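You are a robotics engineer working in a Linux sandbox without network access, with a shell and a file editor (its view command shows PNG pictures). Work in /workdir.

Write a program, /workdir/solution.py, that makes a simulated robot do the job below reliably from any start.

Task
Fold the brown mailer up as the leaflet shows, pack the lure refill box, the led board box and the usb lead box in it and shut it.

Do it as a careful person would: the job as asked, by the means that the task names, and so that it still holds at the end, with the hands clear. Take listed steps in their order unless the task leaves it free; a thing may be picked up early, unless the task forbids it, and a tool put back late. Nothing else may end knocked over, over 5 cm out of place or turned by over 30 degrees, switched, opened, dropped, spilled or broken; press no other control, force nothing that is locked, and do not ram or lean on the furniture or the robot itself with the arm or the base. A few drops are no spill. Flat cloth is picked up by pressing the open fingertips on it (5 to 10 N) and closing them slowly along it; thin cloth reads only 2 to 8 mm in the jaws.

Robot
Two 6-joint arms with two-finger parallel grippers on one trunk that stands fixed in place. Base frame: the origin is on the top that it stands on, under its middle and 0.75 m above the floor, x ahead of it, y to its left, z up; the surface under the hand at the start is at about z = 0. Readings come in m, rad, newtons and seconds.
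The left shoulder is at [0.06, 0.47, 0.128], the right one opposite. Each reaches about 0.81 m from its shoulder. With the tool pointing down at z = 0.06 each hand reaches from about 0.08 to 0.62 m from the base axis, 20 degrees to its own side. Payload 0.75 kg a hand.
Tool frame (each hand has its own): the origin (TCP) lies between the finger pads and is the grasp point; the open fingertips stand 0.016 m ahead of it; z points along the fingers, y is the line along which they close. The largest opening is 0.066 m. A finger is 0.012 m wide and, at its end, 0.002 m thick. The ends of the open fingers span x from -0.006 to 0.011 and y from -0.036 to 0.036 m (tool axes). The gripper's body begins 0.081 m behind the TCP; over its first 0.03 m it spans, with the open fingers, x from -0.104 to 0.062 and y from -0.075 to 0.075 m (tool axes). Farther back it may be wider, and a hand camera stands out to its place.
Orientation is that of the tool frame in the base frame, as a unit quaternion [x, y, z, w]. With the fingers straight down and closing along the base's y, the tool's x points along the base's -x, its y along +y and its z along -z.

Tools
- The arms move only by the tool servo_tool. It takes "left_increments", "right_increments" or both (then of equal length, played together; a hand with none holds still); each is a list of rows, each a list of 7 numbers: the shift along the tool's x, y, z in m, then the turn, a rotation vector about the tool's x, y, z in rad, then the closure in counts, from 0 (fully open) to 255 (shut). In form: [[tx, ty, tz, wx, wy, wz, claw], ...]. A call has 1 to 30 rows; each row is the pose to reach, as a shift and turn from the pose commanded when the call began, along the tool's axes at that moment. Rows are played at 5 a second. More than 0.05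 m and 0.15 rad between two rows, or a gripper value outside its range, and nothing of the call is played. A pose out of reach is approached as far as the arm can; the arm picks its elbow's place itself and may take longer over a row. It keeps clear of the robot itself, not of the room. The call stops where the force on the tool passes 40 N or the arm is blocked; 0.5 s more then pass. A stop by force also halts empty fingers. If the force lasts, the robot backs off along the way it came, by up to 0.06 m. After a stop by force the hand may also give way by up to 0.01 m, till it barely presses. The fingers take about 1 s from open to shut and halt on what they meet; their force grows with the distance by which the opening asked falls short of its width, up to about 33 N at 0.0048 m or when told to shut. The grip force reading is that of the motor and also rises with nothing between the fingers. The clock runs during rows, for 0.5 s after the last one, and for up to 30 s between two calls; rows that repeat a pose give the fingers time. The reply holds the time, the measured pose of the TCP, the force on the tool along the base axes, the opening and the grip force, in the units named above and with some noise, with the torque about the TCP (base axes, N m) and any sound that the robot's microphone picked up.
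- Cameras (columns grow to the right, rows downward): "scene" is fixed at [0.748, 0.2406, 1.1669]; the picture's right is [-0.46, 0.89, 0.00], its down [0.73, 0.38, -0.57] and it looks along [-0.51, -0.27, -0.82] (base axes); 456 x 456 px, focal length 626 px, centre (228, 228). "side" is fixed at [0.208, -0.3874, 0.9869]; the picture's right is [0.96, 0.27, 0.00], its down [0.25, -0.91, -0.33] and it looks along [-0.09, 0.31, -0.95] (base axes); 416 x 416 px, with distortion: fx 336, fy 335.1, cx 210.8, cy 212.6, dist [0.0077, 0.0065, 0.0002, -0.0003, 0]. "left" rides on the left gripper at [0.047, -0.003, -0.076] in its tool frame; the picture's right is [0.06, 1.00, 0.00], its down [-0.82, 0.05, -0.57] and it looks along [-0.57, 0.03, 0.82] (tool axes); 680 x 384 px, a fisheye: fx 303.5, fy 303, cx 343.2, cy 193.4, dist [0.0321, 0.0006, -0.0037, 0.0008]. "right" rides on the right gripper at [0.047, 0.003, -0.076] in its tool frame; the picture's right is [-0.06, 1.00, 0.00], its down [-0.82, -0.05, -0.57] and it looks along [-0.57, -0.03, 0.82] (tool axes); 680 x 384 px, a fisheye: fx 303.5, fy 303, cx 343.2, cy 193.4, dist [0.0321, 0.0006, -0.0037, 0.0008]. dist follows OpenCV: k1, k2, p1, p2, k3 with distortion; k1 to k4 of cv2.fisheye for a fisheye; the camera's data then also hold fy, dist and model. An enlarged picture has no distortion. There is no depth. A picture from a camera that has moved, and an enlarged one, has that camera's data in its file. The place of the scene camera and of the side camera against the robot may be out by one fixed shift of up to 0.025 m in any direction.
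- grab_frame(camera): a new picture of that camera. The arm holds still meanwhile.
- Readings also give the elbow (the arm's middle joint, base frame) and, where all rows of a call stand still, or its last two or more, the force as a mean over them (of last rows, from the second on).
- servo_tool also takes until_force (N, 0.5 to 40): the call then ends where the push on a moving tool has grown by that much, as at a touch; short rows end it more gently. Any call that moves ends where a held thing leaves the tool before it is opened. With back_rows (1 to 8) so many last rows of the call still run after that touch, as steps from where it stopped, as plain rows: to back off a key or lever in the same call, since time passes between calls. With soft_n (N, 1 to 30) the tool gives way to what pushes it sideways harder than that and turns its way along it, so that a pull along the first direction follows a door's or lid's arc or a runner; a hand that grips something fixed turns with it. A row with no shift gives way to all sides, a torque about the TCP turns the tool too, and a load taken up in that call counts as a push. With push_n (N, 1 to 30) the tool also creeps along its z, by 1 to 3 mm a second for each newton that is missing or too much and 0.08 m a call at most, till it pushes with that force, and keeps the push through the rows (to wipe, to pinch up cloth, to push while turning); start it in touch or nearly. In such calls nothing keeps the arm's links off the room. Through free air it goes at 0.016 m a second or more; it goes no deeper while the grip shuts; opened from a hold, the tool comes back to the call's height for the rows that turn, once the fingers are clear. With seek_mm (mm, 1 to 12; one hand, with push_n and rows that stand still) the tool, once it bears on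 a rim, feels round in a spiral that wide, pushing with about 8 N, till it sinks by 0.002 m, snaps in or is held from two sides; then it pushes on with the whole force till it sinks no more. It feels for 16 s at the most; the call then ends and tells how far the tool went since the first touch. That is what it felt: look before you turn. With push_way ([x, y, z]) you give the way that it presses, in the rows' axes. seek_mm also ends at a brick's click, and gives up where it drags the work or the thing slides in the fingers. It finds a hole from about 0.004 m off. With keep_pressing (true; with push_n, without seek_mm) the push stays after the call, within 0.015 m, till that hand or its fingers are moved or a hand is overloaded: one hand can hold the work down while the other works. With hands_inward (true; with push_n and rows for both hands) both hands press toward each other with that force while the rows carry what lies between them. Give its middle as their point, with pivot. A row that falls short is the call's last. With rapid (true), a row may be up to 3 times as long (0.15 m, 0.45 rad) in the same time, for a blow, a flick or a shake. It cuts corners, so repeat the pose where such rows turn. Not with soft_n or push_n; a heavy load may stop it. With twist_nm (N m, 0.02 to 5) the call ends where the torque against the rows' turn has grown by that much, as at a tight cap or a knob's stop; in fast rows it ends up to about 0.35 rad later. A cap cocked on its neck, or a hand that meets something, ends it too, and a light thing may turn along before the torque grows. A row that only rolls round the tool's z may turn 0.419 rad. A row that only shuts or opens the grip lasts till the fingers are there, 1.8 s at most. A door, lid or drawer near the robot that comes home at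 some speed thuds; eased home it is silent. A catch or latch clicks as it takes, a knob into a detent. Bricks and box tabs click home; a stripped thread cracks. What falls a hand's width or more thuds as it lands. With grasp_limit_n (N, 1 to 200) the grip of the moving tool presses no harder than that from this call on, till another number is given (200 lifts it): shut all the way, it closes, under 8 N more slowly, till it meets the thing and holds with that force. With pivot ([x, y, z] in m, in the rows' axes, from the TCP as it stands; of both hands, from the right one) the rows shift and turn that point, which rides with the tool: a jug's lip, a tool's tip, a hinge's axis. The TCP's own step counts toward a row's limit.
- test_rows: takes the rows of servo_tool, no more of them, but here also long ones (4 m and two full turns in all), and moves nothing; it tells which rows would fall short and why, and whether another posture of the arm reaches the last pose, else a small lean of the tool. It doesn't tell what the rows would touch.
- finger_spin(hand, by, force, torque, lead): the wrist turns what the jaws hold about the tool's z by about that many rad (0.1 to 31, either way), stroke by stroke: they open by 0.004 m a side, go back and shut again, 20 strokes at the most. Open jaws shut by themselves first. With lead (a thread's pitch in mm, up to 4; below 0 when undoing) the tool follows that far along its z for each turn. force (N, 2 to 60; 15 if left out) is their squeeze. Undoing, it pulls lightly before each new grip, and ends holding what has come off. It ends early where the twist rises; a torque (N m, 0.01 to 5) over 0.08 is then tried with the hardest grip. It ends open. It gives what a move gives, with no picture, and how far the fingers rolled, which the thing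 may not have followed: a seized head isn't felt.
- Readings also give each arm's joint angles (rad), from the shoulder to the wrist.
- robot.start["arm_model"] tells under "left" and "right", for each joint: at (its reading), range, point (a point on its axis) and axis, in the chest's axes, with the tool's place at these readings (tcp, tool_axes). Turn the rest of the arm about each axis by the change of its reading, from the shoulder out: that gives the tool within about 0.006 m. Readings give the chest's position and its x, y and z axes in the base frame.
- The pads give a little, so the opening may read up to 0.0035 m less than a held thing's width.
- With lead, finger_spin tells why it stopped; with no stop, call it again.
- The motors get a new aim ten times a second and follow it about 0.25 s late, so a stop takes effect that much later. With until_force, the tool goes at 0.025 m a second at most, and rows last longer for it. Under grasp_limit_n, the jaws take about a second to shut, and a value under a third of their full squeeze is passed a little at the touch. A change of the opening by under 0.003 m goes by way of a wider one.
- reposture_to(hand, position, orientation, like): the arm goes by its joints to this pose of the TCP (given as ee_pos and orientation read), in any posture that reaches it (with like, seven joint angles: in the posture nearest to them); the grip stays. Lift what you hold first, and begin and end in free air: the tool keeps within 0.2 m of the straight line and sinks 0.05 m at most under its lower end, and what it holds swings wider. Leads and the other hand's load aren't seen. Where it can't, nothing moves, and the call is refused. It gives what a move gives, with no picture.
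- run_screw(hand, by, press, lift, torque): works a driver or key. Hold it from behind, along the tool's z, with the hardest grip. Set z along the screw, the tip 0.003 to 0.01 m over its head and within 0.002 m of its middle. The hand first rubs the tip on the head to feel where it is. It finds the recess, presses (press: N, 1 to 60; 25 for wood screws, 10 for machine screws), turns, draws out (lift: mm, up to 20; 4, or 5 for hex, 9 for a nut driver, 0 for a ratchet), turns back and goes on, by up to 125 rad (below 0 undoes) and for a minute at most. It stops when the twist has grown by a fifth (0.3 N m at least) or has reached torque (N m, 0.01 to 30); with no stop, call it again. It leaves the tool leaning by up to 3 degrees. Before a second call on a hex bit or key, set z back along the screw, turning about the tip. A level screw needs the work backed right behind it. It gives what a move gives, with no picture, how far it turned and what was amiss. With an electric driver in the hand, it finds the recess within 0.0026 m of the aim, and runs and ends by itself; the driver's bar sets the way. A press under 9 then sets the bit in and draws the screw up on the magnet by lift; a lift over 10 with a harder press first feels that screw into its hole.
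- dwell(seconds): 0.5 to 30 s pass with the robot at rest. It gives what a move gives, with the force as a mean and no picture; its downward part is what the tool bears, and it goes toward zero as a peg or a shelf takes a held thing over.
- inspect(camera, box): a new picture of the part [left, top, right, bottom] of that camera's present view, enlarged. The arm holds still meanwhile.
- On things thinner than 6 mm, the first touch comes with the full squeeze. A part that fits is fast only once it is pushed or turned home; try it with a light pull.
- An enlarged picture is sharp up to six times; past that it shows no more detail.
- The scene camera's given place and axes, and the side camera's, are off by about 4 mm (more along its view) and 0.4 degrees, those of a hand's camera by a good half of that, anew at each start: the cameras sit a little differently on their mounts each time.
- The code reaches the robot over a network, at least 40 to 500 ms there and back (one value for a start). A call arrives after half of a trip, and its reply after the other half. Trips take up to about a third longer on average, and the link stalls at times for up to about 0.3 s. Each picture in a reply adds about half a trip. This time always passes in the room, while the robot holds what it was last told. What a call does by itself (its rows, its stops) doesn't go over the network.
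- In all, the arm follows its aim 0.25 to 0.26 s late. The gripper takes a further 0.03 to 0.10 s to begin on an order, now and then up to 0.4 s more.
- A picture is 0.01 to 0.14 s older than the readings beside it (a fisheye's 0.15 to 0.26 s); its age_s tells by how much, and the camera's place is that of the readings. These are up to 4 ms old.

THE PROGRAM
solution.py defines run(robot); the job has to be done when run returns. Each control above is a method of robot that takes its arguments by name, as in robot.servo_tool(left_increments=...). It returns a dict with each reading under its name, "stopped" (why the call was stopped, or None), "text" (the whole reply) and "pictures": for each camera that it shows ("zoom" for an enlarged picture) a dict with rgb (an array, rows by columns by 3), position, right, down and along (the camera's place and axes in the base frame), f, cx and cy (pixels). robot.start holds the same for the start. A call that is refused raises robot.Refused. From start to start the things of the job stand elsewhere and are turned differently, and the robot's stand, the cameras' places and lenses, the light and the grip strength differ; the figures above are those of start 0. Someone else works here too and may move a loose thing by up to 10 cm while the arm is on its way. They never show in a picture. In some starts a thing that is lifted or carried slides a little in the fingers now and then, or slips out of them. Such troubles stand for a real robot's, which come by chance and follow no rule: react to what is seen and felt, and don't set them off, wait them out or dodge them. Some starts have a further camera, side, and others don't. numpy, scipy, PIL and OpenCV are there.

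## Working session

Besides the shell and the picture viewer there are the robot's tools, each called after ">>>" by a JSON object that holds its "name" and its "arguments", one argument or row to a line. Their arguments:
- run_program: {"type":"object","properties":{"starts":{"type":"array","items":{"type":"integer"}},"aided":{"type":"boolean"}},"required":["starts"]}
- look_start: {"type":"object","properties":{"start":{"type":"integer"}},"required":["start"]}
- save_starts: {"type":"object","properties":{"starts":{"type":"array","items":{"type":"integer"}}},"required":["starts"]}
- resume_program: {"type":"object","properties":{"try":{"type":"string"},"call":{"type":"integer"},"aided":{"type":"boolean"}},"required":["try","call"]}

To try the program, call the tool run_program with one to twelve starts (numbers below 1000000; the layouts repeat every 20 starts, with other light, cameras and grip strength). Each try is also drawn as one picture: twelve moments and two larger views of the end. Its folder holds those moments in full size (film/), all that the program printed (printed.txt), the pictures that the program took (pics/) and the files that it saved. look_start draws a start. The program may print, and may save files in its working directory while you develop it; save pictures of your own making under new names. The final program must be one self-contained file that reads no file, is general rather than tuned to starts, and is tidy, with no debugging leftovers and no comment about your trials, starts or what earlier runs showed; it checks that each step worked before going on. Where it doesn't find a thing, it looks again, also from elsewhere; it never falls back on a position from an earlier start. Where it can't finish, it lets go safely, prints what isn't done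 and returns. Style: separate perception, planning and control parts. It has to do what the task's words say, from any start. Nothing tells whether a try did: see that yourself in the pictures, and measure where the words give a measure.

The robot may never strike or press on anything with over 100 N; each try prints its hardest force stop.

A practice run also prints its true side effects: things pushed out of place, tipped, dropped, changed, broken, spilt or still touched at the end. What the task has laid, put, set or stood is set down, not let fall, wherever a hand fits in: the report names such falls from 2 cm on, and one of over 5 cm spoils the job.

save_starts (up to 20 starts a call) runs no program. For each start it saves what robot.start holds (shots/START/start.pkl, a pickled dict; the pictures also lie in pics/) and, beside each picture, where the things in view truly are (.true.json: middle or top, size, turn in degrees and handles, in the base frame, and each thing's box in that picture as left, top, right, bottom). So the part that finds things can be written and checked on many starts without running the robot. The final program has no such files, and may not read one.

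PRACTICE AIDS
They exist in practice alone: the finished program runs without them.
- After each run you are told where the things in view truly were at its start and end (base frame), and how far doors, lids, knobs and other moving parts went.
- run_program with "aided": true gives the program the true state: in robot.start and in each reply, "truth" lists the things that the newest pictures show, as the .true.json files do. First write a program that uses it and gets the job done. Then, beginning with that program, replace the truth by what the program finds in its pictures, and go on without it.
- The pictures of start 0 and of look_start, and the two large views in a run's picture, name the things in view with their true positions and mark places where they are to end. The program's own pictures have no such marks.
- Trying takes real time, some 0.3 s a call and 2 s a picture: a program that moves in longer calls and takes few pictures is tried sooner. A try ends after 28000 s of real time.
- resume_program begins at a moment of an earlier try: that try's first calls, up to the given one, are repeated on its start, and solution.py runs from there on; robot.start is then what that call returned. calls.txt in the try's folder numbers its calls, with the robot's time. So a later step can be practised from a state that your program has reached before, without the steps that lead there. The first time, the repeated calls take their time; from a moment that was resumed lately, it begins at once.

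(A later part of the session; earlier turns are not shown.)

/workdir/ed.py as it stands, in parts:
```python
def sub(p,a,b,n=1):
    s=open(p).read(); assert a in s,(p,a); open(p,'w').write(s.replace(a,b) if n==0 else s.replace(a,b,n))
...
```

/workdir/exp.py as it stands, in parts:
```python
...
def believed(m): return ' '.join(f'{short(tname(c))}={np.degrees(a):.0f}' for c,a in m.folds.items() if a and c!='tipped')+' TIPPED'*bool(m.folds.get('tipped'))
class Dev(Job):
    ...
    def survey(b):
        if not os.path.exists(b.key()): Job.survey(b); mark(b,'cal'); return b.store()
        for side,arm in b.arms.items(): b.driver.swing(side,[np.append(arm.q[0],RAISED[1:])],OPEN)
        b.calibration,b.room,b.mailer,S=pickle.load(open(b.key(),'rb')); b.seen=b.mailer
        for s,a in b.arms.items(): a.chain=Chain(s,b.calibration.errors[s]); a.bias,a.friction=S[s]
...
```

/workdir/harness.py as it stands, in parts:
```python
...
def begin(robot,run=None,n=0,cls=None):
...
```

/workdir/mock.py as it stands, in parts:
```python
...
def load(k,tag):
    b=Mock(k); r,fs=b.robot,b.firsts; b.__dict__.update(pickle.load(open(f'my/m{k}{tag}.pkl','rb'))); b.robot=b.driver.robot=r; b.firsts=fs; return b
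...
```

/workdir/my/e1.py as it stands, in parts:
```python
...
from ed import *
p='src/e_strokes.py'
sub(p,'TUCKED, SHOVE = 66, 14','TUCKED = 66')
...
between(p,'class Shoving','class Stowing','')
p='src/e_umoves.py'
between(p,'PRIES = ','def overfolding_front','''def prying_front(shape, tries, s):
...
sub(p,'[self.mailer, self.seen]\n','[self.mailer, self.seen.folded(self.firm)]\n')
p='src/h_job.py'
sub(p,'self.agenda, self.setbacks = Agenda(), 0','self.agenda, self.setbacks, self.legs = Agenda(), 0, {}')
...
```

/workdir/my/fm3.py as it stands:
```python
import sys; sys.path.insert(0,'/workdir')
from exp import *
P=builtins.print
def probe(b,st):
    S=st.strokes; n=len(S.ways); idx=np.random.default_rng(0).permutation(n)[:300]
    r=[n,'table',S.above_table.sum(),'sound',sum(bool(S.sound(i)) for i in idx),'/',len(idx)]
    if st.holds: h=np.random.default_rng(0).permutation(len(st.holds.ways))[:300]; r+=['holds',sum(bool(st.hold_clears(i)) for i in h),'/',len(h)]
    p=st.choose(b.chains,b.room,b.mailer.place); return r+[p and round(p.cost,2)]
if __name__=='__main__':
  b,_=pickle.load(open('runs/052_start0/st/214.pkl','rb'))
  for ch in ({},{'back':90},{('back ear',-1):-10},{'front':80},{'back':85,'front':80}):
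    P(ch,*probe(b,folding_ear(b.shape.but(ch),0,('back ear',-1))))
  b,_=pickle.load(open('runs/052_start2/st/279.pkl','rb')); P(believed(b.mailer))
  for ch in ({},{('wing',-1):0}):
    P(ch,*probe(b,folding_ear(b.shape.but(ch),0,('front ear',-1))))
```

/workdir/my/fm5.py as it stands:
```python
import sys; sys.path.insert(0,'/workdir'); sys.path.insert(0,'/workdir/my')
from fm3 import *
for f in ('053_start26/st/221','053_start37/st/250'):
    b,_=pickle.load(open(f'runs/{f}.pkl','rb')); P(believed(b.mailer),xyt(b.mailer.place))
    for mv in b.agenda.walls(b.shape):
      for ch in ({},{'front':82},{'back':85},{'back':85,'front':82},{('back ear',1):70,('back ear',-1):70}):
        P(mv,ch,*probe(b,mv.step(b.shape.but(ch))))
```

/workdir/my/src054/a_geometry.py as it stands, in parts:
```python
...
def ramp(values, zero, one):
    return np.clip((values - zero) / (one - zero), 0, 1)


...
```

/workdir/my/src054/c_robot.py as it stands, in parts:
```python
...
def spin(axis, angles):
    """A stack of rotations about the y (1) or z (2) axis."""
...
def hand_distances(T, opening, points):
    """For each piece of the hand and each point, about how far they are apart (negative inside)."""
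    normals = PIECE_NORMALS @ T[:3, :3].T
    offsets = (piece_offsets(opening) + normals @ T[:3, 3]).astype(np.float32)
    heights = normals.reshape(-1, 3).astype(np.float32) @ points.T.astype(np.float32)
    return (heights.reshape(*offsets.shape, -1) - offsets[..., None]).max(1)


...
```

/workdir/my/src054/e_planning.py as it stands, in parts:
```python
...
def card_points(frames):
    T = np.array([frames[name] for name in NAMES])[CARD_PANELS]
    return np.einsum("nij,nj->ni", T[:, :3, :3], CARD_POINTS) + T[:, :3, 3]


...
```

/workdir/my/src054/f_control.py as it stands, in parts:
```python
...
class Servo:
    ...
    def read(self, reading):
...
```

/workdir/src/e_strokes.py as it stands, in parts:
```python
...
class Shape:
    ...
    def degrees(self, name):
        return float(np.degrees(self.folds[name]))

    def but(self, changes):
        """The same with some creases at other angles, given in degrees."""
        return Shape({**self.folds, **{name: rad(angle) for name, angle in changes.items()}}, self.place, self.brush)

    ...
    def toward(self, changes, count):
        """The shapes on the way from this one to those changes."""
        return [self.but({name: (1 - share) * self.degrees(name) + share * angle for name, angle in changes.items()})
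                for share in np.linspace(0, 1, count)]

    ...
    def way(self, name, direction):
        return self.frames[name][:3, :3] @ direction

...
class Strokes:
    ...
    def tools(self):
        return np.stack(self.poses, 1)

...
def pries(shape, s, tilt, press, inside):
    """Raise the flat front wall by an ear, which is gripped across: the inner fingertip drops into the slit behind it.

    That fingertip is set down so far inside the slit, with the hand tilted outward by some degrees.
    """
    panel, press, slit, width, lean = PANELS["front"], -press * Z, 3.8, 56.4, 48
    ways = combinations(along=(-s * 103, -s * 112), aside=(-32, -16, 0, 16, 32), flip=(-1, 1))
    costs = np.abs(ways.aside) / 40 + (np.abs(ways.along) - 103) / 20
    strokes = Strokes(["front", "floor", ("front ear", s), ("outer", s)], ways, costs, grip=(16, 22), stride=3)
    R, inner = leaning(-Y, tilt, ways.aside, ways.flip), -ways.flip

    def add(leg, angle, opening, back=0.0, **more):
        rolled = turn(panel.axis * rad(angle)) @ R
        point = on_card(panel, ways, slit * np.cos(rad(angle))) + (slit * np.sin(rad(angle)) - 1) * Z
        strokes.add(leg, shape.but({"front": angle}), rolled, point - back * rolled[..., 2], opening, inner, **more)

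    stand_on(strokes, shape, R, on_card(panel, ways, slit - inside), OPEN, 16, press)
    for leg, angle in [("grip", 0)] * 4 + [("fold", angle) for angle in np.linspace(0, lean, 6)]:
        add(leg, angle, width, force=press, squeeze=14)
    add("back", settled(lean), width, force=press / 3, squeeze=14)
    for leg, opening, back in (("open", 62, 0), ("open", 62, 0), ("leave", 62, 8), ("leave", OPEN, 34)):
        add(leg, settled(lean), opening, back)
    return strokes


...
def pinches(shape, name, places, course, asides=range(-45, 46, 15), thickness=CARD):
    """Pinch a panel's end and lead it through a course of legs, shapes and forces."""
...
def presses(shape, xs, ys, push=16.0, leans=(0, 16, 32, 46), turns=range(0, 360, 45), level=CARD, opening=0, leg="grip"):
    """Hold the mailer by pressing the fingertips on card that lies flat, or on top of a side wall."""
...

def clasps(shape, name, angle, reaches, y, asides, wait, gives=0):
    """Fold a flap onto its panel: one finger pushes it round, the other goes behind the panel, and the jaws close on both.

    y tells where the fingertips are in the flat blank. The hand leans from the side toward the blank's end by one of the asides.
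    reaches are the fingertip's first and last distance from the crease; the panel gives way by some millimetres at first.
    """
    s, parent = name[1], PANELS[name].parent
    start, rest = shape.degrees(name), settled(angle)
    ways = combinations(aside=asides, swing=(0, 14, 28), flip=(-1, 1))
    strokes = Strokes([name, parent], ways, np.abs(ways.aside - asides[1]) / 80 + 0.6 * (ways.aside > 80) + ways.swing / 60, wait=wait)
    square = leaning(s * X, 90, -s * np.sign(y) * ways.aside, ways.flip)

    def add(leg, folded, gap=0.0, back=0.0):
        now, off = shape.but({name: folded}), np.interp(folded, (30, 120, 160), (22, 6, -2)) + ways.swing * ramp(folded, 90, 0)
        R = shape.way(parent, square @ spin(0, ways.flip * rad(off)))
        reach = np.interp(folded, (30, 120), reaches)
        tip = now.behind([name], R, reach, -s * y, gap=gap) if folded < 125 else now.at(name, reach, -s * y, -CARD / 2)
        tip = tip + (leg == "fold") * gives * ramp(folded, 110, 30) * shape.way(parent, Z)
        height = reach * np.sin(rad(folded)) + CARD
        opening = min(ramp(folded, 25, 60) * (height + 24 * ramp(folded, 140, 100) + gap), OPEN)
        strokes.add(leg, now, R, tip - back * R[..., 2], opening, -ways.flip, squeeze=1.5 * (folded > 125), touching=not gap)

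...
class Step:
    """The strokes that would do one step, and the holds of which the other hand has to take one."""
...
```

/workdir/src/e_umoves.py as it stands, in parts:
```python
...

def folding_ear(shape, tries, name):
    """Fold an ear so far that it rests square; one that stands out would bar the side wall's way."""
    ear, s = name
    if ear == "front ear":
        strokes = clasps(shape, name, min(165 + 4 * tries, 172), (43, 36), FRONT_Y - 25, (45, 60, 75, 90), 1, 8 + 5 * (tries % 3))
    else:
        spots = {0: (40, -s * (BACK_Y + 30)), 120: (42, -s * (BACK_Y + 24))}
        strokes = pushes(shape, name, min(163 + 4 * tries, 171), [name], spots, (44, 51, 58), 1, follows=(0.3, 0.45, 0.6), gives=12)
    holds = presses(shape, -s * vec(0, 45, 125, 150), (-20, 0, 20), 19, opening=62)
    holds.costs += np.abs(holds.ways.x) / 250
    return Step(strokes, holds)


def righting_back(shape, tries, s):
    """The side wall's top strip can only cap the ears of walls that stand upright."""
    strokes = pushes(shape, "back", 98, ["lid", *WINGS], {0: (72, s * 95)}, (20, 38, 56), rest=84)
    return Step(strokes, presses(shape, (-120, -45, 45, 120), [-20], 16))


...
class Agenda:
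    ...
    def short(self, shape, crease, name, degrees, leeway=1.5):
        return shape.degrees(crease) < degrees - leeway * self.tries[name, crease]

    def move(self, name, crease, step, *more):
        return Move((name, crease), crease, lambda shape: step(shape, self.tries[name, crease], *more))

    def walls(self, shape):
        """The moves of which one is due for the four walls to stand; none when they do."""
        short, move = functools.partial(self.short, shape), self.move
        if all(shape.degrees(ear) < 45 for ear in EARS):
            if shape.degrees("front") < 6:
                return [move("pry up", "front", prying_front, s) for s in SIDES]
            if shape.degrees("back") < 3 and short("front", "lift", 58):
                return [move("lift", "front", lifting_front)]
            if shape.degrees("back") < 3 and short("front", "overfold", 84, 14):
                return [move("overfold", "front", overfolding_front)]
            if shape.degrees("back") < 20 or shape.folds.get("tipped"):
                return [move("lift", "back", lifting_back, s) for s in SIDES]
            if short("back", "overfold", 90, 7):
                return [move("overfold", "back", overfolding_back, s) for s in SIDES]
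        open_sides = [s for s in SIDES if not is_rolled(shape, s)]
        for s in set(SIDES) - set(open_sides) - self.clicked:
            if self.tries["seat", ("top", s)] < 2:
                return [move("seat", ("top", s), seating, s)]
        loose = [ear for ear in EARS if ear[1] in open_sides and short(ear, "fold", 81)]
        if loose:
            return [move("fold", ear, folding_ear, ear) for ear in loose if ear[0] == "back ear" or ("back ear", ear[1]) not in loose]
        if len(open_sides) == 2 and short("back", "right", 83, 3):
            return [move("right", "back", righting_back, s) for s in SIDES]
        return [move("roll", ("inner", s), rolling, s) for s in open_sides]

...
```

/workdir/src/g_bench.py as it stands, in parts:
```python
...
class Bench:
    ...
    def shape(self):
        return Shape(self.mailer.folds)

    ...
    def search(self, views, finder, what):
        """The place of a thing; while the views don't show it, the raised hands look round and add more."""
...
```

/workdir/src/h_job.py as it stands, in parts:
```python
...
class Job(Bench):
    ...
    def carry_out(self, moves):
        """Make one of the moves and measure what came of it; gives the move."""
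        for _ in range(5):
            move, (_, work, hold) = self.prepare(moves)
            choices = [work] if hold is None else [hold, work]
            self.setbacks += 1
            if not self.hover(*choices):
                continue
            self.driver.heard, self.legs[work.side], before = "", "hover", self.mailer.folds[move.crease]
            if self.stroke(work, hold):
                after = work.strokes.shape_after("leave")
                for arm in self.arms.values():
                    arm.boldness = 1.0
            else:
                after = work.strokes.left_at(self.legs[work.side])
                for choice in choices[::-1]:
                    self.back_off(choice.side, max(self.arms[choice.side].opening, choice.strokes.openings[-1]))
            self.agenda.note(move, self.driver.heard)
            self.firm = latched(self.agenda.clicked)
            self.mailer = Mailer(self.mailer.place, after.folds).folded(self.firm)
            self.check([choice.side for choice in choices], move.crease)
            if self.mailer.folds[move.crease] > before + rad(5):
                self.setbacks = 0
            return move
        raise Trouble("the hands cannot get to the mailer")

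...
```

```bash
cd /workdir; cat > my/e2.py <<'E'
import sys; sys.path.insert(0,'/workdir')
from ed import *
p='src/e_strokes.py'
sub(p,'def clasps(shape, name, angle, reaches, y, asides, wait, gives=0):','def clasps(shape, name, angle, reaches, y, asides, wait, gives=0, upright=-90):')
sub(p,'''gives way by some millimetres at first.
''','''gives way by some millimetres at first.
    A panel that stands at less than `upright` degrees is brought up to that between the jaws.
''')
sub(p,'''    def add(leg, folded, gap=0.0, back=0.0):
        now, off = shape.but({name: folded}), np.interp(folded, (30, 120, 160), (22, 6, -2)) + ways.swing * ramp(folded, 90, 0)
        R = shape.way(parent, square @ spin(0, ways.flip * rad(off)))
''','''    low, high = shape.degrees(parent), max(shape.degrees(parent), upright)

    def add(leg, folded, gap=0.0, back=0.0):
        now = shape.but({name: folded, parent: np.interp(folded, (45, 120), (low, high)) if leg == "fold" else (low + high) / 2 if leg == "back" else low})
        off = np.interp(folded, (30, 120, 160), (22, 6, -2)) + ways.swing * ramp(folded, 90, 0)
        R = shape.but({parent: high}).way(parent, square @ spin(0, ways.flip * rad(off)))
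''')
sub(p,'ways.flip)\n\n    low, high','ways.flip)\n    low, high')
sub('src/e_umoves.py','8 + 5 * (tries % 3))','8 + 5 * (tries % 3), 80)')
E
python3 my/e2.py; sed -i "s/for ch in .*/for ch in ({},{'front':55},{'front':82}):/" my/fm5.py; python3 my/fm5.py; W=200 ./lg 053 30 "plan ('roll'" | grep -v "glance\|^    g" | head -60 | cut -c1-190;  W=200 ./lg 053 32 "plan ('roll'" | grep -v "glance\|^    g" | head -24 | cut -c1-190
```

```text
FW=66 BW=73 LBE=92 RBE=90 [ 242.5 -140.3  -48.8]
fold the left front ear {} 24 table 13 sound 13 / 24 holds 40 / 300 None
fold the left front ear {'front': 55} 24 table 11 sound 11 / 24 holds 39 / 300 None
fold the left front ear {'front': 82} 24 table 14 sound 14 / 24 holds 39 / 300 None
fold the right front ear {} 24 table 13 sound 13 / 24 holds 33 / 300 2.87
fold the right front ear {'front': 55} 24 table 11 sound 11 / 24 holds 33 / 300 3.0
fold the right front ear {'front': 82} 24 table 14 sound 14 / 24 holds 34 / 300 2.6
FW=68 BW=55 LFE=93 LBE=81 LLW=22 RBE=94 [ 218.3   61.5 -160.8]
fold the right front ear {} 24 table 13 sound 13 / 24 holds 64 / 300 None
fold the right front ear {'front': 55} 24 table 11 sound 11 / 24 holds 64 / 300 None
fold the right front ear {'front': 82} 24 table 14 sound 14 / 24 holds 64 / 300 None
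 plan ('roll', ('inner', -1)) 1.05 R:alo=-12,asi=0,fli=-1 L:alo=-45,asi=-12,fli=-1 3s
[308] set+grip l tip [ 47.6 -72.1  43. ] err [1.4 0.3 0.5] F [ 3. -1.  1.] op 2.4
[309] rock l tip [ 52.3 -72.6  60.8] err [  0.4  -0.1 -10.9] F [-6.  4. -1.] op 2.2
[311] down l tip [ 48.1 -59.8  45.8] err [ 1.9 -1.3  0.9] F [ 4. -4. 10.] op 2.2
[312] raise r tip [-107.6  -12.3   73.5] err [ 0.  -0.6 -2.5] F [-4. -5.  1.] op 55.5
[313] fold r tip [-75.5 -12.5  47.1] err [ 1.9 -0.7 -1.1] F [-2. -4.  1.] op 40.5
[316] finish r tip [-79.7 -12.2  16.1] err [ 2.  -0.4 -1.6] F [ 0. -1.  4.] op 36.4
[317] clamp r tip [-85.9 -12.9  15.1] err [ 3.5 -1.1  0.3] F [ 2.  1. 11.] op 8.2
   HEARD 319 {'heard': 'click, click'}
   TEXT 319 ['heard: click, click']
[319] latch r tip [-86.9 -12.5  14.1] err [ 2.5 -0.7 -0.7] F [ 2. -4.  4.] op 8.3
== FW=85 BW=86 LFE=90 LBE=90 LOW=90 LWT=80 LIW=100 RFE=98 RBE=85 RLW=65 call 324 t=766 cpu=71 @13:58:55 | BW=87 FW=85 LBE=90 LFE=90 LIW=99 LOW=90 LWT=80 RBE=88? RFE=99 RLW=65? | [177, -181, 
 slide R:alo=-40,asi=0,fli=-1 [ 183.7 -179.3  138.7] -> [223.7 -79.3  38.7] 14
[328] set+grip r tip [ 41.3 -60.1  43.2] err [-0.4  0.4 -0.3] F [-0.  1. -0.] op 2.4
 plan ('roll', ('inner', 1)) 1.19 L:alo=-12,asi=-10,fli=1 R:alo=30,asi=12,fli=-1 4s
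[338] set+grip r tip [-28.6 -59.   43.1] err [-0.6  0.1 -1. ] F [ 1. -0. -1.] op 2.4
[339] rock r tip [-37.2 -59.   57.8] err [-1.2  0.  -1.4] F [ 4.  2. -1.] op 2.4
[341] down r tip [-28.6 -57.7  42.6] err [-0.7 -1.4 -1.6] F [-0. -1.  8.] op 2.4
[342] raise l tip [113.9  10.8  69.5] err [ 5.1  0.5 -7.3] F [ 3. -5. -1.] op 55.0
[343] fold l tip [106.2   4.   62.7] err [28.5 -5.6 13.3] F [18. 15. 12.] op 38.3
[346] finish l tip [81.3  9.7 18.2] err [ 0.8 -0.5 -0.6] F [3. 6. 1.] op 36.2
[347] clamp l tip [89.5  9.5 12.3] err [-0.1 -0.7 -3.1] F [-2. -6. -0.] op 0.1
[349] latch l tip [89.5 14.1  0.4] err [ -0.    3.5 -15. ] F [-2. -7. -0.] op 0.1
[353] clamp l tip [91.6 11.   7.7] err [ 1.9  0.7 -7.7] F [-2. -6. -1.] op 0.0
[355] latch l tip [89.8 14.2  0.9] err [  0.4   3.6 -14.5] F [-3. -7. -1.] op 0.0
[359] clamp l tip [91.5 13.5  6.8] err [ 1.9  3.  -8.6] F [-1. -4. -2.] op 0.0
[361] latch l tip [88.8 14.6  0.4] err [ -0.7   3.9 -15. ] F [-2. -8. -1.] op 0.0
  [366] NO sh0.11 mv [-4.9 -4.4  3.6] BAD FW=84/88 RFE=90/99 ROW=90/43 RWT=90/-0 RIW=90/-0 FW~90 BW~90 TF~90 LLW~90
  [382] seen sh0.87 mv [-151.7  -20.3    8.1] RIW~0
== FW=89 BW=87 LFE=90 LBE=90 LOW=90 LWT=80 LIW=99 RFE=100 RBE=89 RLW=65 ROW=43 call 382 t=895 cpu=100 @14:02:29 | BW=86 FW=88 LBE=90 LFE=90 LIW=99 LOW=90 LWT=80 RBE=88 RFE=99 RLW=65 ROW=43 |
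 slide R:alo=40,asi=0,fli=1 [ 118.5 -191.6   47.4] -> [198.5 -91.6  37.4] 6
[386] set+grip r tip [-43.3 -57.5  42.9] err [-1.4 -0.5 -0.7] F [ 1. -0. -1.] op 2.2
 plan ('roll', ('inner', 1)) 0.67 L:alo=-12,asi=-10,fli=1 R:alo=30,asi=12,fli=-1 4s
[396] set+grip r tip [-29.4 -58.2  42.9] err [-0.9 -1.3  0.1] F [-3. -2.  0.] op 1.6
[398] down r tip [-28.9 -57.5  42.3] err [-0.5 -0.6 -0.5] F [ 3.  2. 17.] op 1.5
[399] raise l tip [118.1   9.7  72.1] err [ 2.7 -1.  -5.3] F [ 2. -2.  2.] op 54.4
[400] fold l tip [106.7   2.8  63.1] err [28.4 -7.3 13.4] F [19. 15. 13.] op 38.5
[403] finish l tip [81.9 10.7 18.8] err [ 0.7 -0.1 -0.2] F [2. 6. 0.] op 36.2
[404] clamp l tip [88.9 10.7 12.6] err [-1.1 -0.1 -3. ] F [-2. -6. -0.] op 0.0
[406] latch l tip [89.8 15.2  0.8] err [ -0.3   4.  -14.8] F [-3. -7. -1.] op 0.0
[410] clamp l tip [90.6 11.4  8.9] err [ 0.5  0.5 -6.7] F [-2. -7. -1.] op 0.0
[412] latch l tip [90.4 15.4  1.8] err [  0.2   4.2 -13.8] F [-3. -7. -1.] op 0.0
[416] clamp l tip [91.6 12.   7.7] err [ 1.4  1.1 -7.9] F [-2. -7. -1.] op 0.2
[418] latch l tip [90.1 14.8  1.4] err [ -0.1   3.6 -14.2] F [-2. -7. -1.] op 0.2
  [423] NO sh0.13 mv [ 0.6 -4.7  3.7] BAD RFE=90/96 ROW=110/45 RWT=61/-0 RIW=98/-0 FW~90 BW~90 TF~90 LLW~90
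  [427] seen sh0.88 mv [-148.8  -20.5    8.2] RIW~0
== FW=90 BW=86 LFE=90 LBE=90 LOW=90 LWT=80 LIW=99 RFE=97 RBE=89 RLW=65 ROW=44 call 427 t=983 cpu=107 @14:04:53 | BW=86 FW=89 LBE=90 LFE=90 LIW=99 LOW=90 LWT=80 RBE=88? RFE=96? RLW=65 ROW=45?
 slide R:alo=-40,asi=0,fli=-1 [  98.3 -201.4   46.6] -> [ 218.3 -121.4   96.6] 7
[431] set+grip r tip [ 43.8 -57.1  45.1] err [ 1.9 -0.4  0.9] F [-2. -1.  1.] op 2.3
  [435] NO sh0.75 mv [-4.6 -3.6  0.3] FW~1
  [439] seen sh0.85 mv [-5.3 -2.1  0.3] FW~0
 plan ('roll', ('inner', 1)) 1.59 L:alo=0,asi=20,fli=1 R:alo=60,asi=12,fli=1 4s
[445] set+grip r tip [-61.1 -56.7  44.2] err [-0.3  0.5 -0. ] F [-0.  0.  4.] op 2.3
[447] down r tip [-61.2 -57.   44.2] err [-0.4 -0.3 -0.1] F [ 2. -1. 16.] op 2.3
[448] raise l tip [115.   -3.5  75.4] err [ 0.4 -1.9 -1.2] F [6. 1. 1.] op 54.4
[449] fold l tip [74.5 -2.9 52.6] err [-1.8 -1.3  3.4] F [7. 2. 4.] op 40.8
[452] finish l tip [77.  -2.3 21.1] err [-0.3 -0.7  2.2] F [7. 2. 2.] op 37.1
[453] clamp l tip [86.2 -1.  19.3] err [-2.8  0.5  4.8] F [-10.  -3.   5.] op 7.9
   HEARD 455 {'heard': 'click, click'}
   TEXT 455 ['heard: click, click']
 plan ('roll', ('inner', -1)) 0.51 R:alo=-12,asi=0,fli=-1 L:alo=-45,asi=-12,fli=-1 4s
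[308] set+grip l tip [ 47.1 -71.   39.4] err [ 0.9  2.2 -1.5] F [0. 0. 0.] op 2.4
[309] rock l tip [ 52.  -75.3  68.1] err [ 0.4 -2.  -2. ] F [-5. -5. -1.] op 2.4
[311] down l tip [ 47.8 -56.9  42.9] err [ 1.6 -0.7 -1.5] F [-6. -4.  6.] op 2.4
[312] raise r tip [-108.4  -14.3   76.4] err [-0.9 -0.2  0.2] F [-4.  4.  2.] op 55.1
[313] fold r tip [-77.7 -15.1  50.1] err [-0.5 -1.   1.7] F [-4.  3.  2.] op 40.4
[316] finish r tip [-80.9 -14.   20.6] err [0.6 0.1 2.7] F [-4.  4.  1.] op 36.7
[317] clamp r tip [-87.6 -16.3  14.6] err [ 1.6 -2.2 -0.3] F [ 4. -4.  2.] op 8.4
[319] latch r tip [-88.3 -16.4  13.7] err [ 1.  -2.3 -1.2] F [ 4. -4.  6.] op 8.6
[323] clamp r tip [-90.7 -14.3   7.7] err [-1.2 -0.4 -7.2] F [ 5. -4.  0.] op 8.5
   HEARD 325 {'heard': 'click, click'}
   TEXT 325 ['heard: click, click']
[325] latch r tip [-88.7 -14.5   6.9] err [ 0.7 -0.6 -8.1] F [ 5. -5.  2.] op 8.6
== FW=83 BW=86 LFE=90 LBE=90 LOW=90 LWT=80 LIW=99 RFE=99 RBE=85 RLW=51 call 330 t=690 cpu=65 @13:56:43 | BW=86 FW=83 LBE=90 LFE=90 LIW=99 LOW=90 LWT=80 RBE=84? RFE=98 RLW=51? | [297, 46, 2] 
 plan ('roll', ('inner', 1)) 1.66 L:alo=-12,asi=30,fli=1 R:alo=60,asi=12,fli=1 2s
[336] set+grip r tip [-58.6 -62.2  42.7] err [ 2.  -0.7 -0.4] F [ 5. -5.  4.] op 2.3
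[337] rock r tip [-66.4 -62.6  47.6] err [ 1.6 -1.3 -4.2] F [ 5. -5.  1.] op 2.3
[339] down r tip [-63.1 -58.4  43.1] err [-2.4 -2.  -0.3] F [ 4. -5.  9.] op 2.3
[340] raise l tip [111.1  10.7  73.4] err [ 2.1  0.4 -2.4] F [7. 4. 2.] op 54.2
   TEXT 341 ['stopped in row 8 (left hand): the force on the tool passed its limit at 40 N (the readings are from after the stop); the commanded pose is now the measured one']
[341] fold STOPPED l tip [85.3  7.9 59.2] err [0. 0. 0.] F [ 3. -2.  4.] op 41.2
  [346] NO sh0.22 mv [  0.6 -12.4  -2.2] BAD RLW=48/53 ROW=13/49 FW~90 BW~90 L~90 LLW~90
   anchor 347 left [-3.09  1.8  -9.64]
   anchor 349 right [ -2.58  -0.76 -13.21]
```

```bash
cd /workdir; cat > my/fw.py <<'E'
import sys,re; sys.path.insert(0,'/workdir'); sys.path.insert(0,'/workdir/my')
from fm3 import *
for f in sorted(glob.glob('runs/05[23]_start*/out.txt')):
    L=open(f).read().split('\n'); prev=None
    for i,l in enumerate(L):
        if l.startswith('=='): prev=l
        m=re.match(r" plan \('fold', \('back ear', (-?1)\)\) \S+ (\w):(\S+)",l)
        if not m: continue
        nxt=next((x for x in L[i+1:] if x.startswith(('==',' plan'))),'')
        if not nxt.startswith('=='): continue
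        s=int(m[1]); w=[float(x.split('=')[1]) for x in m[3].split(',')]
        g=lambda line,k:int((re.search(r'\b'+k+r'=(-?\d+)',line.split('|')[1]) or [0,0])[1])
        k='LR'[s>0]
        b,_=pickle.load(open(f.replace('out.txt','st/%s.pkl'%re.search(r'call (\d+)',prev)[1]),'rb'))
        S=folding_ear(b.shape,0,('back ear',s)).strokes
        idx=[j for j in range(len(S.ways)) if np.allclose(S.ways[j].tolist(),(w+[0])[:5])]
        r=[]
        if idx:
            for tool,ph in list(zip(S.tools[idx[0]],S.phases))[1:9]:
                pts=card_points(b.shape.frames)[CARD_PANELS==NAMES.index(('wing',s))]
                r.append(int(min(hand_distances(tool,0,pts+d*Y).min() for d in range(0,90,10))))
        P(f[5:16],s,m[2],w,'BW',g(prev,'BW'),g(nxt,'BW'),'wing',g(prev,k+'LW'),g(nxt,k+'LW'),'ear',g(prev,k+'BE'),g(nxt,k+'BE'),r)
E
python3 my/fw.py; sed -n '/^FINGERS\|^PALM\|^def hand_distances/,/^$/p' src/c_robot.py | head -50
```

```text
052_start11 -1 R [195.0, 51.0, 45.0, 0.3, 20.0] BW 89 73 wing 0 0 ear -19 88 [16, 17, 15, 17, 16, 14, 6, -6]
052_start11 1 L [15.0, 51.0, 180.0, 0.3, 20.0] BW 77 71 wing 0 0 ear -18 88 [7, 18, 17, 24, 14, 3, 2, -4]
052_start2/ -1 R [180.0, 51.0, 135.0, 0.3, 20.0] BW 89 70 wing 0 56 ear -18 86 [7, 16, 19, 10, 8, 6, 0, -10]
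052_start2/ 1 L [30.0, 58.0, 180.0, 0.45, 20.0] BW 70 74 wing 0 0 ear -18 90 [9, 18, 18, 22, 19, 10, 4, 0]
052_start5/ -1 R [165.0, 51.0, 90.0, 0.3, 0.0] BW 86 70 wing 0 0 ear -11 88 [6, 13, 11, 21, 18, 11, 4, -1]
053_start26 -1 R [150.0, 58.0, 270.0, 0.3, 0.0] BW 93 78 wing 0 0 ear -28 92 [4, 17, 20, 16, 7, 8, 5, 0]
053_start26 1 R [15.0, 51.0, 180.0, 0.3, 20.0] BW 78 72 wing 0 0 ear -28 90 [1, 18, 18, 21, 19, 6, 2, -5]
053_start29 -1 R [165.0, 51.0, 90.0, 0.3, 0.0] BW 90 74 wing 0 0 ear -20 91 [11, 12, 8, 15, 13, 9, 2, 0]
053_start29 1 L [30.0, 58.0, 90.0, 0.45, 20.0] BW 74 72 wing 0 36 ear -20 89 [5, 14, 20, 20, 20, 10, 0, -7]
053_start30 -1 R [180.0, 51.0, 270.0, 0.3, 20.0] BW 90 74 wing 0 0 ear -19 91 [7, 17, 15, 10, 14, 11, 4, -6]
053_start30 1 L [45.0, 58.0, 90.0, 0.6, 20.0] BW 79 56 wing 0 65 ear -19 88 [0, 8, 9, 16, 21, 13, 7, 1]
053_start32 -1 R [165.0, 51.0, 180.0, 0.3, 0.0] BW 89 86 wing 0 0 ear -17 14 [16, 17, 14, 15, 17, 10, 1, -4]
053_start32 -1 R [165.0, 58.0, 270.0, 0.3, 0.0] BW 86 75 wing 0 0 ear 14 89 [22, 18, 13, 20, 13, 13, 9, 4]
053_start32 1 L [30.0, 58.0, 90.0, 0.45, 20.0] BW 75 70 wing 0 51 ear -17 85 [6, 14, 21, 19, 19, 9, -1, -8]
053_start34 -1 L [150.0, 58.0, 270.0, 0.3, 0.0] BW 90 76 wing 0 0 ear -19 86 [6, 15, 16, 11, 14, 9, 6, 0]
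053_start34 1 L [15.0, 51.0, 270.0, 0.3, 20.0] BW 76 60 wing 7 60 ear -20 86 [1, 13, 17, 17, 11, 5, 3, -4]
053_start37 -1 L [165.0, 44.0, 180.0, 0.3, 20.0] BW 83 51 wing 0 22 ear 0 82 [7, 8, 10, 14, 3, -6, -9, -16]
053_start37 1 R [15.0, 51.0, 135.0, 0.3, 0.0] BW 51 54 wing 0 0 ear 0 94 [9, 24, 28, 28, 31, 30, 24, 17]
FINGERS = [Frustum(*[(x0, x1, *sorted((0, s * y)), depth) for x0, x1, y, depth in ends])
           for s in (-1, 1) for ends in (((-4.3, 7.7, 2.3, 0), (-28, 30, 25, 60)), ((-28, 30, 25, 60), (-26, 26, 36, 97)))]
FINGER_SIDES = vec(-1, -1, 1, 1)
PALM = [Frustum((-24, 24, -75, 75, 95), (-28, 28, -60, 60, 140)),
        Frustum((-30, 30, -38, 38, 140), (-30, 30, -38, 38, 215)),
        Frustum((28, 64, -18, 18, 78), (20, 64, -18, 18, 125)),
        Frustum((-108, -55, -25, 25, 102), (-116, -28, -25, 25, 160))]
PIECES = FINGERS + PALM
PIECE_SLIDES = np.concatenate([FINGER_SIDES / 2, np.zeros(len(PALM))])[:, None] * Y
PIECE_NORMALS = np.array([piece.normals for piece in PIECES])
PIECE_OFFSETS = np.array([piece.offsets for piece in PIECES])
PIECE_CORNERS = np.array([piece.corners for piece in PIECES])
PIECE_SKINS = np.array([piece.skin for piece in PIECES])

def hand_distances(T, opening, points):
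    """For each piece of the hand and each point, about how far they are apart (negative inside)."""
    normals = PIECE_NORMALS @ T[:3, :3].T
    offsets = (piece_offsets(opening) + normals @ T[:3, 3]).astype(np.float32)
    heights = normals.reshape(-1, 3).astype(np.float32) @ points.T.astype(np.float32)
    return (heights.reshape(*offsets.shape, -1) - offsets[..., None]).max(1)
```

```bash
cd /workdir; sed -i "s/pts=card_points(b.shape.frames)\[/pts=card_points(b.shape.but({'back':108,('wing',s):0}).frames)[/; s/r.append(int(min(hand_distances(tool,0,pts+d\*Y).min() for d in range(0,90,10))))/G=np.min([hand_distances(tool,0,pts+d*Y).min(1) for d in range(0,90,10)],0); r.append(f'{G.min():.0f}:{G.argmin()}')/; s/,r)$/,*r[:6])/" my/fw.py; python3 my/fw.py | sed 's/\.0//g; s/_start/ /; s/ ear [-0-9]* [-0-9]*//'
```

```text
052 11 -1 R [195, 51, 45, 0.3, 20] BW 89 73 wing 0 0 11:4 11:4 11:2 5:6 -9:6 -14:6
052 11 1 L [15, 51, 180, 0.3, 20] BW 77 71 wing 0 0 18:7 17:1 16:1 4:1 -10:1 -20:4
052 2/ -1 R [180, 51, 135, 0.3, 20] BW 89 70 wing 0 56 7:3 13:3 11:3 8:2 -3:4 -19:4
052 2/ 1 L [30, 58, 180, 0.45, 20] BW 70 74 wing 0 0 22:1 17:1 17:1 9:1 -7:1 -15:1
052 5/ -1 R [165, 51, 90, 0.3, 0] BW 86 70 wing 0 0 16:4 17:4 15:4 5:4 -7:4 -15:4
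053 26 -1 R [150, 58, 270, 0.3, 0] BW 93 78 wing 0 0 19:0 23:1 23:4 20:4 8:4 -7:4
053 26 1 R [15, 51, 180, 0.3, 20] BW 78 72 wing 0 0 13:7 17:1 17:3 6:0 -8:1 -16:4
053 29 -1 R [165, 51, 90, 0.3, 0] BW 90 74 wing 0 0 19:4 16:4 13:4 3:4 -9:4 -16:4
053 29 1 L [30, 58, 90, 0.45, 20] BW 74 72 wing 0 36 23:4 20:4 15:4 5:4 -12:3 -21:4
053 30 -1 R [180, 51, 270, 0.3, 20] BW 90 74 wing 0 0 12:4 18:4 11:4 2:4 -8:4 -14:4
053 30 1 L [45, 58, 90, 0.6, 20] BW 79 56 wing 0 65 24:2 15:4 11:4 4:4 -11:4 -20:4
053 32 -1 R [165, 51, 180, 0.3, 0] BW 89 86 wing 0 0 16:3 18:3 17:3 9:1 -1:7 -9:3
053 32 -1 R [165, 58, 270, 0.3, 0] BW 86 75 wing 0 0 28:4 21:4 17:4 7:4 -7:4 -15:4
053 32 1 L [30, 58, 90, 0.45, 20] BW 75 70 wing 0 51 24:4 19:4 14:4 5:4 -13:3 -21:4
053 34 -1 L [150, 58, 270, 0.3, 0] BW 90 76 wing 0 0 23:1 21:4 19:4 15:4 3:4 -10:4
053 34 1 L [15, 51, 270, 0.3, 20] BW 76 60 wing 7 60 8:4 17:4 13:4 0:4 -14:1 -21:4
053 37 -1 L [165, 44, 180, 0.3, 20] BW 83 51 wing 0 22 12:3 12:2 8:7 -2:3 -14:3 -21:4
053 37 1 R [15, 51, 135, 0.3, 0] BW 51 54 wing 0 0 20:2 11:3 1:2 -10:3 -14:3 -17:4
```

```bash
cd /workdir; cat > my/e3.py <<'E'
import sys; sys.path.insert(0,'/workdir')
from ed import *
p='src/e_umoves.py'
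sub(p,'''follows=(0.3, 0.45, 0.6), gives=12)
''','''follows=(0.3, 0.45, 0.6), gives=12)
        strokes.costs += 1.5 * hooks_wing(strokes, shape, s)
''')
sub(p,'def folding_ear(','''def hooks_wing(strokes, shape, s):
    """From 0 to 1, how near each push on a back ear comes to getting behind the lid's wing, which leans in with the wall."""
    wing = card_points(shape.but({"back": 108}).frames)[CARD_PANELS == NAMES.index(("wing", s))]
    behind = np.vstack([wing[::2] + depth * Y for depth in range(0, 90, 15)])
    square = np.argmin([abs(phase.shape.degrees(("back ear", s)) - 85) + 90 * (phase.leg != "fold") for phase in strokes.phases])
    return ramp(vec(*(hand_distances(tool, 0, behind).min() for tool in strokes.poses[square])), 0, -13) ** 2


def folding_ear(''')
sub(p,'def righting_back(','''def unfolding_wing(shape, tries, s):
    """A wing that has been bent in too early would bar the side wall's way."""
    wing = ("wing", s)
    course = [("fold", led, NO_FORCE) for led in shape.toward({wing: max(-14 - 8 * tries, -35)}, 5)[1:]]
    strokes = pinches(shape, wing, -s * (LID_Y + vec(55, 80)), [*course, ("back", shape.but({wing: 0}), NO_FORCE)], range(-75, 76, 15))
    return Step(strokes, presses(shape, -s * vec(0, 45, 125, 150), (-20, 0, 20), 19, opening=62))


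def righting_back(''')
sub(p,'''        if len(open_sides) == 2 and short("back", "right"''','''        bent = [s for s in open_sides if shape.degrees(("wing", s)) > 18 + 12 * self.tries["unfold", ("wing", s)]]
        if bent:
            return [move("unfold", ("wing", s), unfolding_wing, s) for s in bent]
        if len(open_sides) == 2 and short("back", "right"''')
sub('src/h_job.py','if self.mailer.folds[move.crease] > before + rad(5):','if abs(self.mailer.folds[move.crease] - before) > rad(5):')
E
python3 my/e3.py; cat > my/fm6.py <<'E'
import sys,re; sys.path.insert(0,'/workdir'); sys.path.insert(0,'/workdir/my')
from fm3 import *
for s in (29,30,32,34):
    L=open(f'runs/053_start{s}/out.txt').read().split("plan ('roll'")[0]; n=re.findall(r'== .* call (\d+)',L)[-1]
    b,_=pickle.load(open(f'runs/053_start{s}/st/{n}.pkl','rb')); P(s,n,believed(b.mailer),xyt(b.mailer.place))
    for mv in b.agenda.walls(b.shape): P(mv,*probe(b,mv.step(b.shape)))
E
python3 my/fm6.py; cat > solution.py <<'E'
import sys; sys.path.insert(0,'/workdir')
from exp import *
@guarded
def run(robot):
    b=begin(robot,cls=Dev); b.survey(); b.snaps=set(); b.loud={'set','grip','fold'}
    k=0
    while b.shape.degrees('front')<8 and k<3:
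        b.carry_out(b.agenda.walls(b.shape)); k+=1
E
(N=1 timeout 200 python3 mock.py 0 7 > my/a.txt 2>&1 & N=1 timeout 200 python3 mock.py 3 13 > my/b.txt 2>&1; wait); cat my/a.txt my/b.txt
```

```text
29 267 FW=80 BW=92 LFE=80 LBE=91 RFE=96 RBE=87 RLW=36 [143.3 134.5 -17.4]
unfold the right wing 44 table 25 sound 24 / 44 holds 15 / 300 None
30 292 FW=71 BW=90 LFE=91 LBE=88 RFE=101 RBE=91 RLW=66 [226.3 -41.8  27.8]
unfold the right wing 44 table 25 sound 22 / 44 holds 24 / 300 None
32 288 FW=66 BW=90 LFE=91 LBE=88 RFE=101 RBE=86 RLW=49 [243.3 -54.4 -20.1]
unfold the right wing 44 table 25 sound 24 / 44 holds 24 / 300 3.43
34 304 FW=76 BW=86 LFE=92 LBE=87 RFE=95 RBE=87 RLW=59 [173.2 166.1 -21. ]
unfold the right wing 44 table 25 sound 22 / 44 holds 21 / 300 5.11
0 TROUBLE the arms cannot get at the mailer to pry up the front |  [  86. -189.   33.] slides 0 sim 5 cpu 18
7 TROUBLE the arms cannot get at the mailer to pry up the front |  [  73. -231.   20.] slides 0 sim 5 cpu 8
3 ok [308.9  60.5  87.5] slides 11 sim 780 cpu 54 3.0 0.4 0.4 0.0 1.1 1.5 1.4 1.7 1.0 1.9 0.5 1.3 1.8 1.1 |7| 0.0 0.0 0.0 |8| 0.2 0.0 1.2 0.9
13 ok [ 270.7 -105.9   50.8] slides 8 sim 752 cpu 42 2.4 1.4 1.7 1.2 0.7 1.7 1.8 1.6 1.1 1.8 1.6 0.9 0.3 1.5 |6| 0.0 0.0 0.0 |7| 0.1 0.3 0.7 1.2
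```

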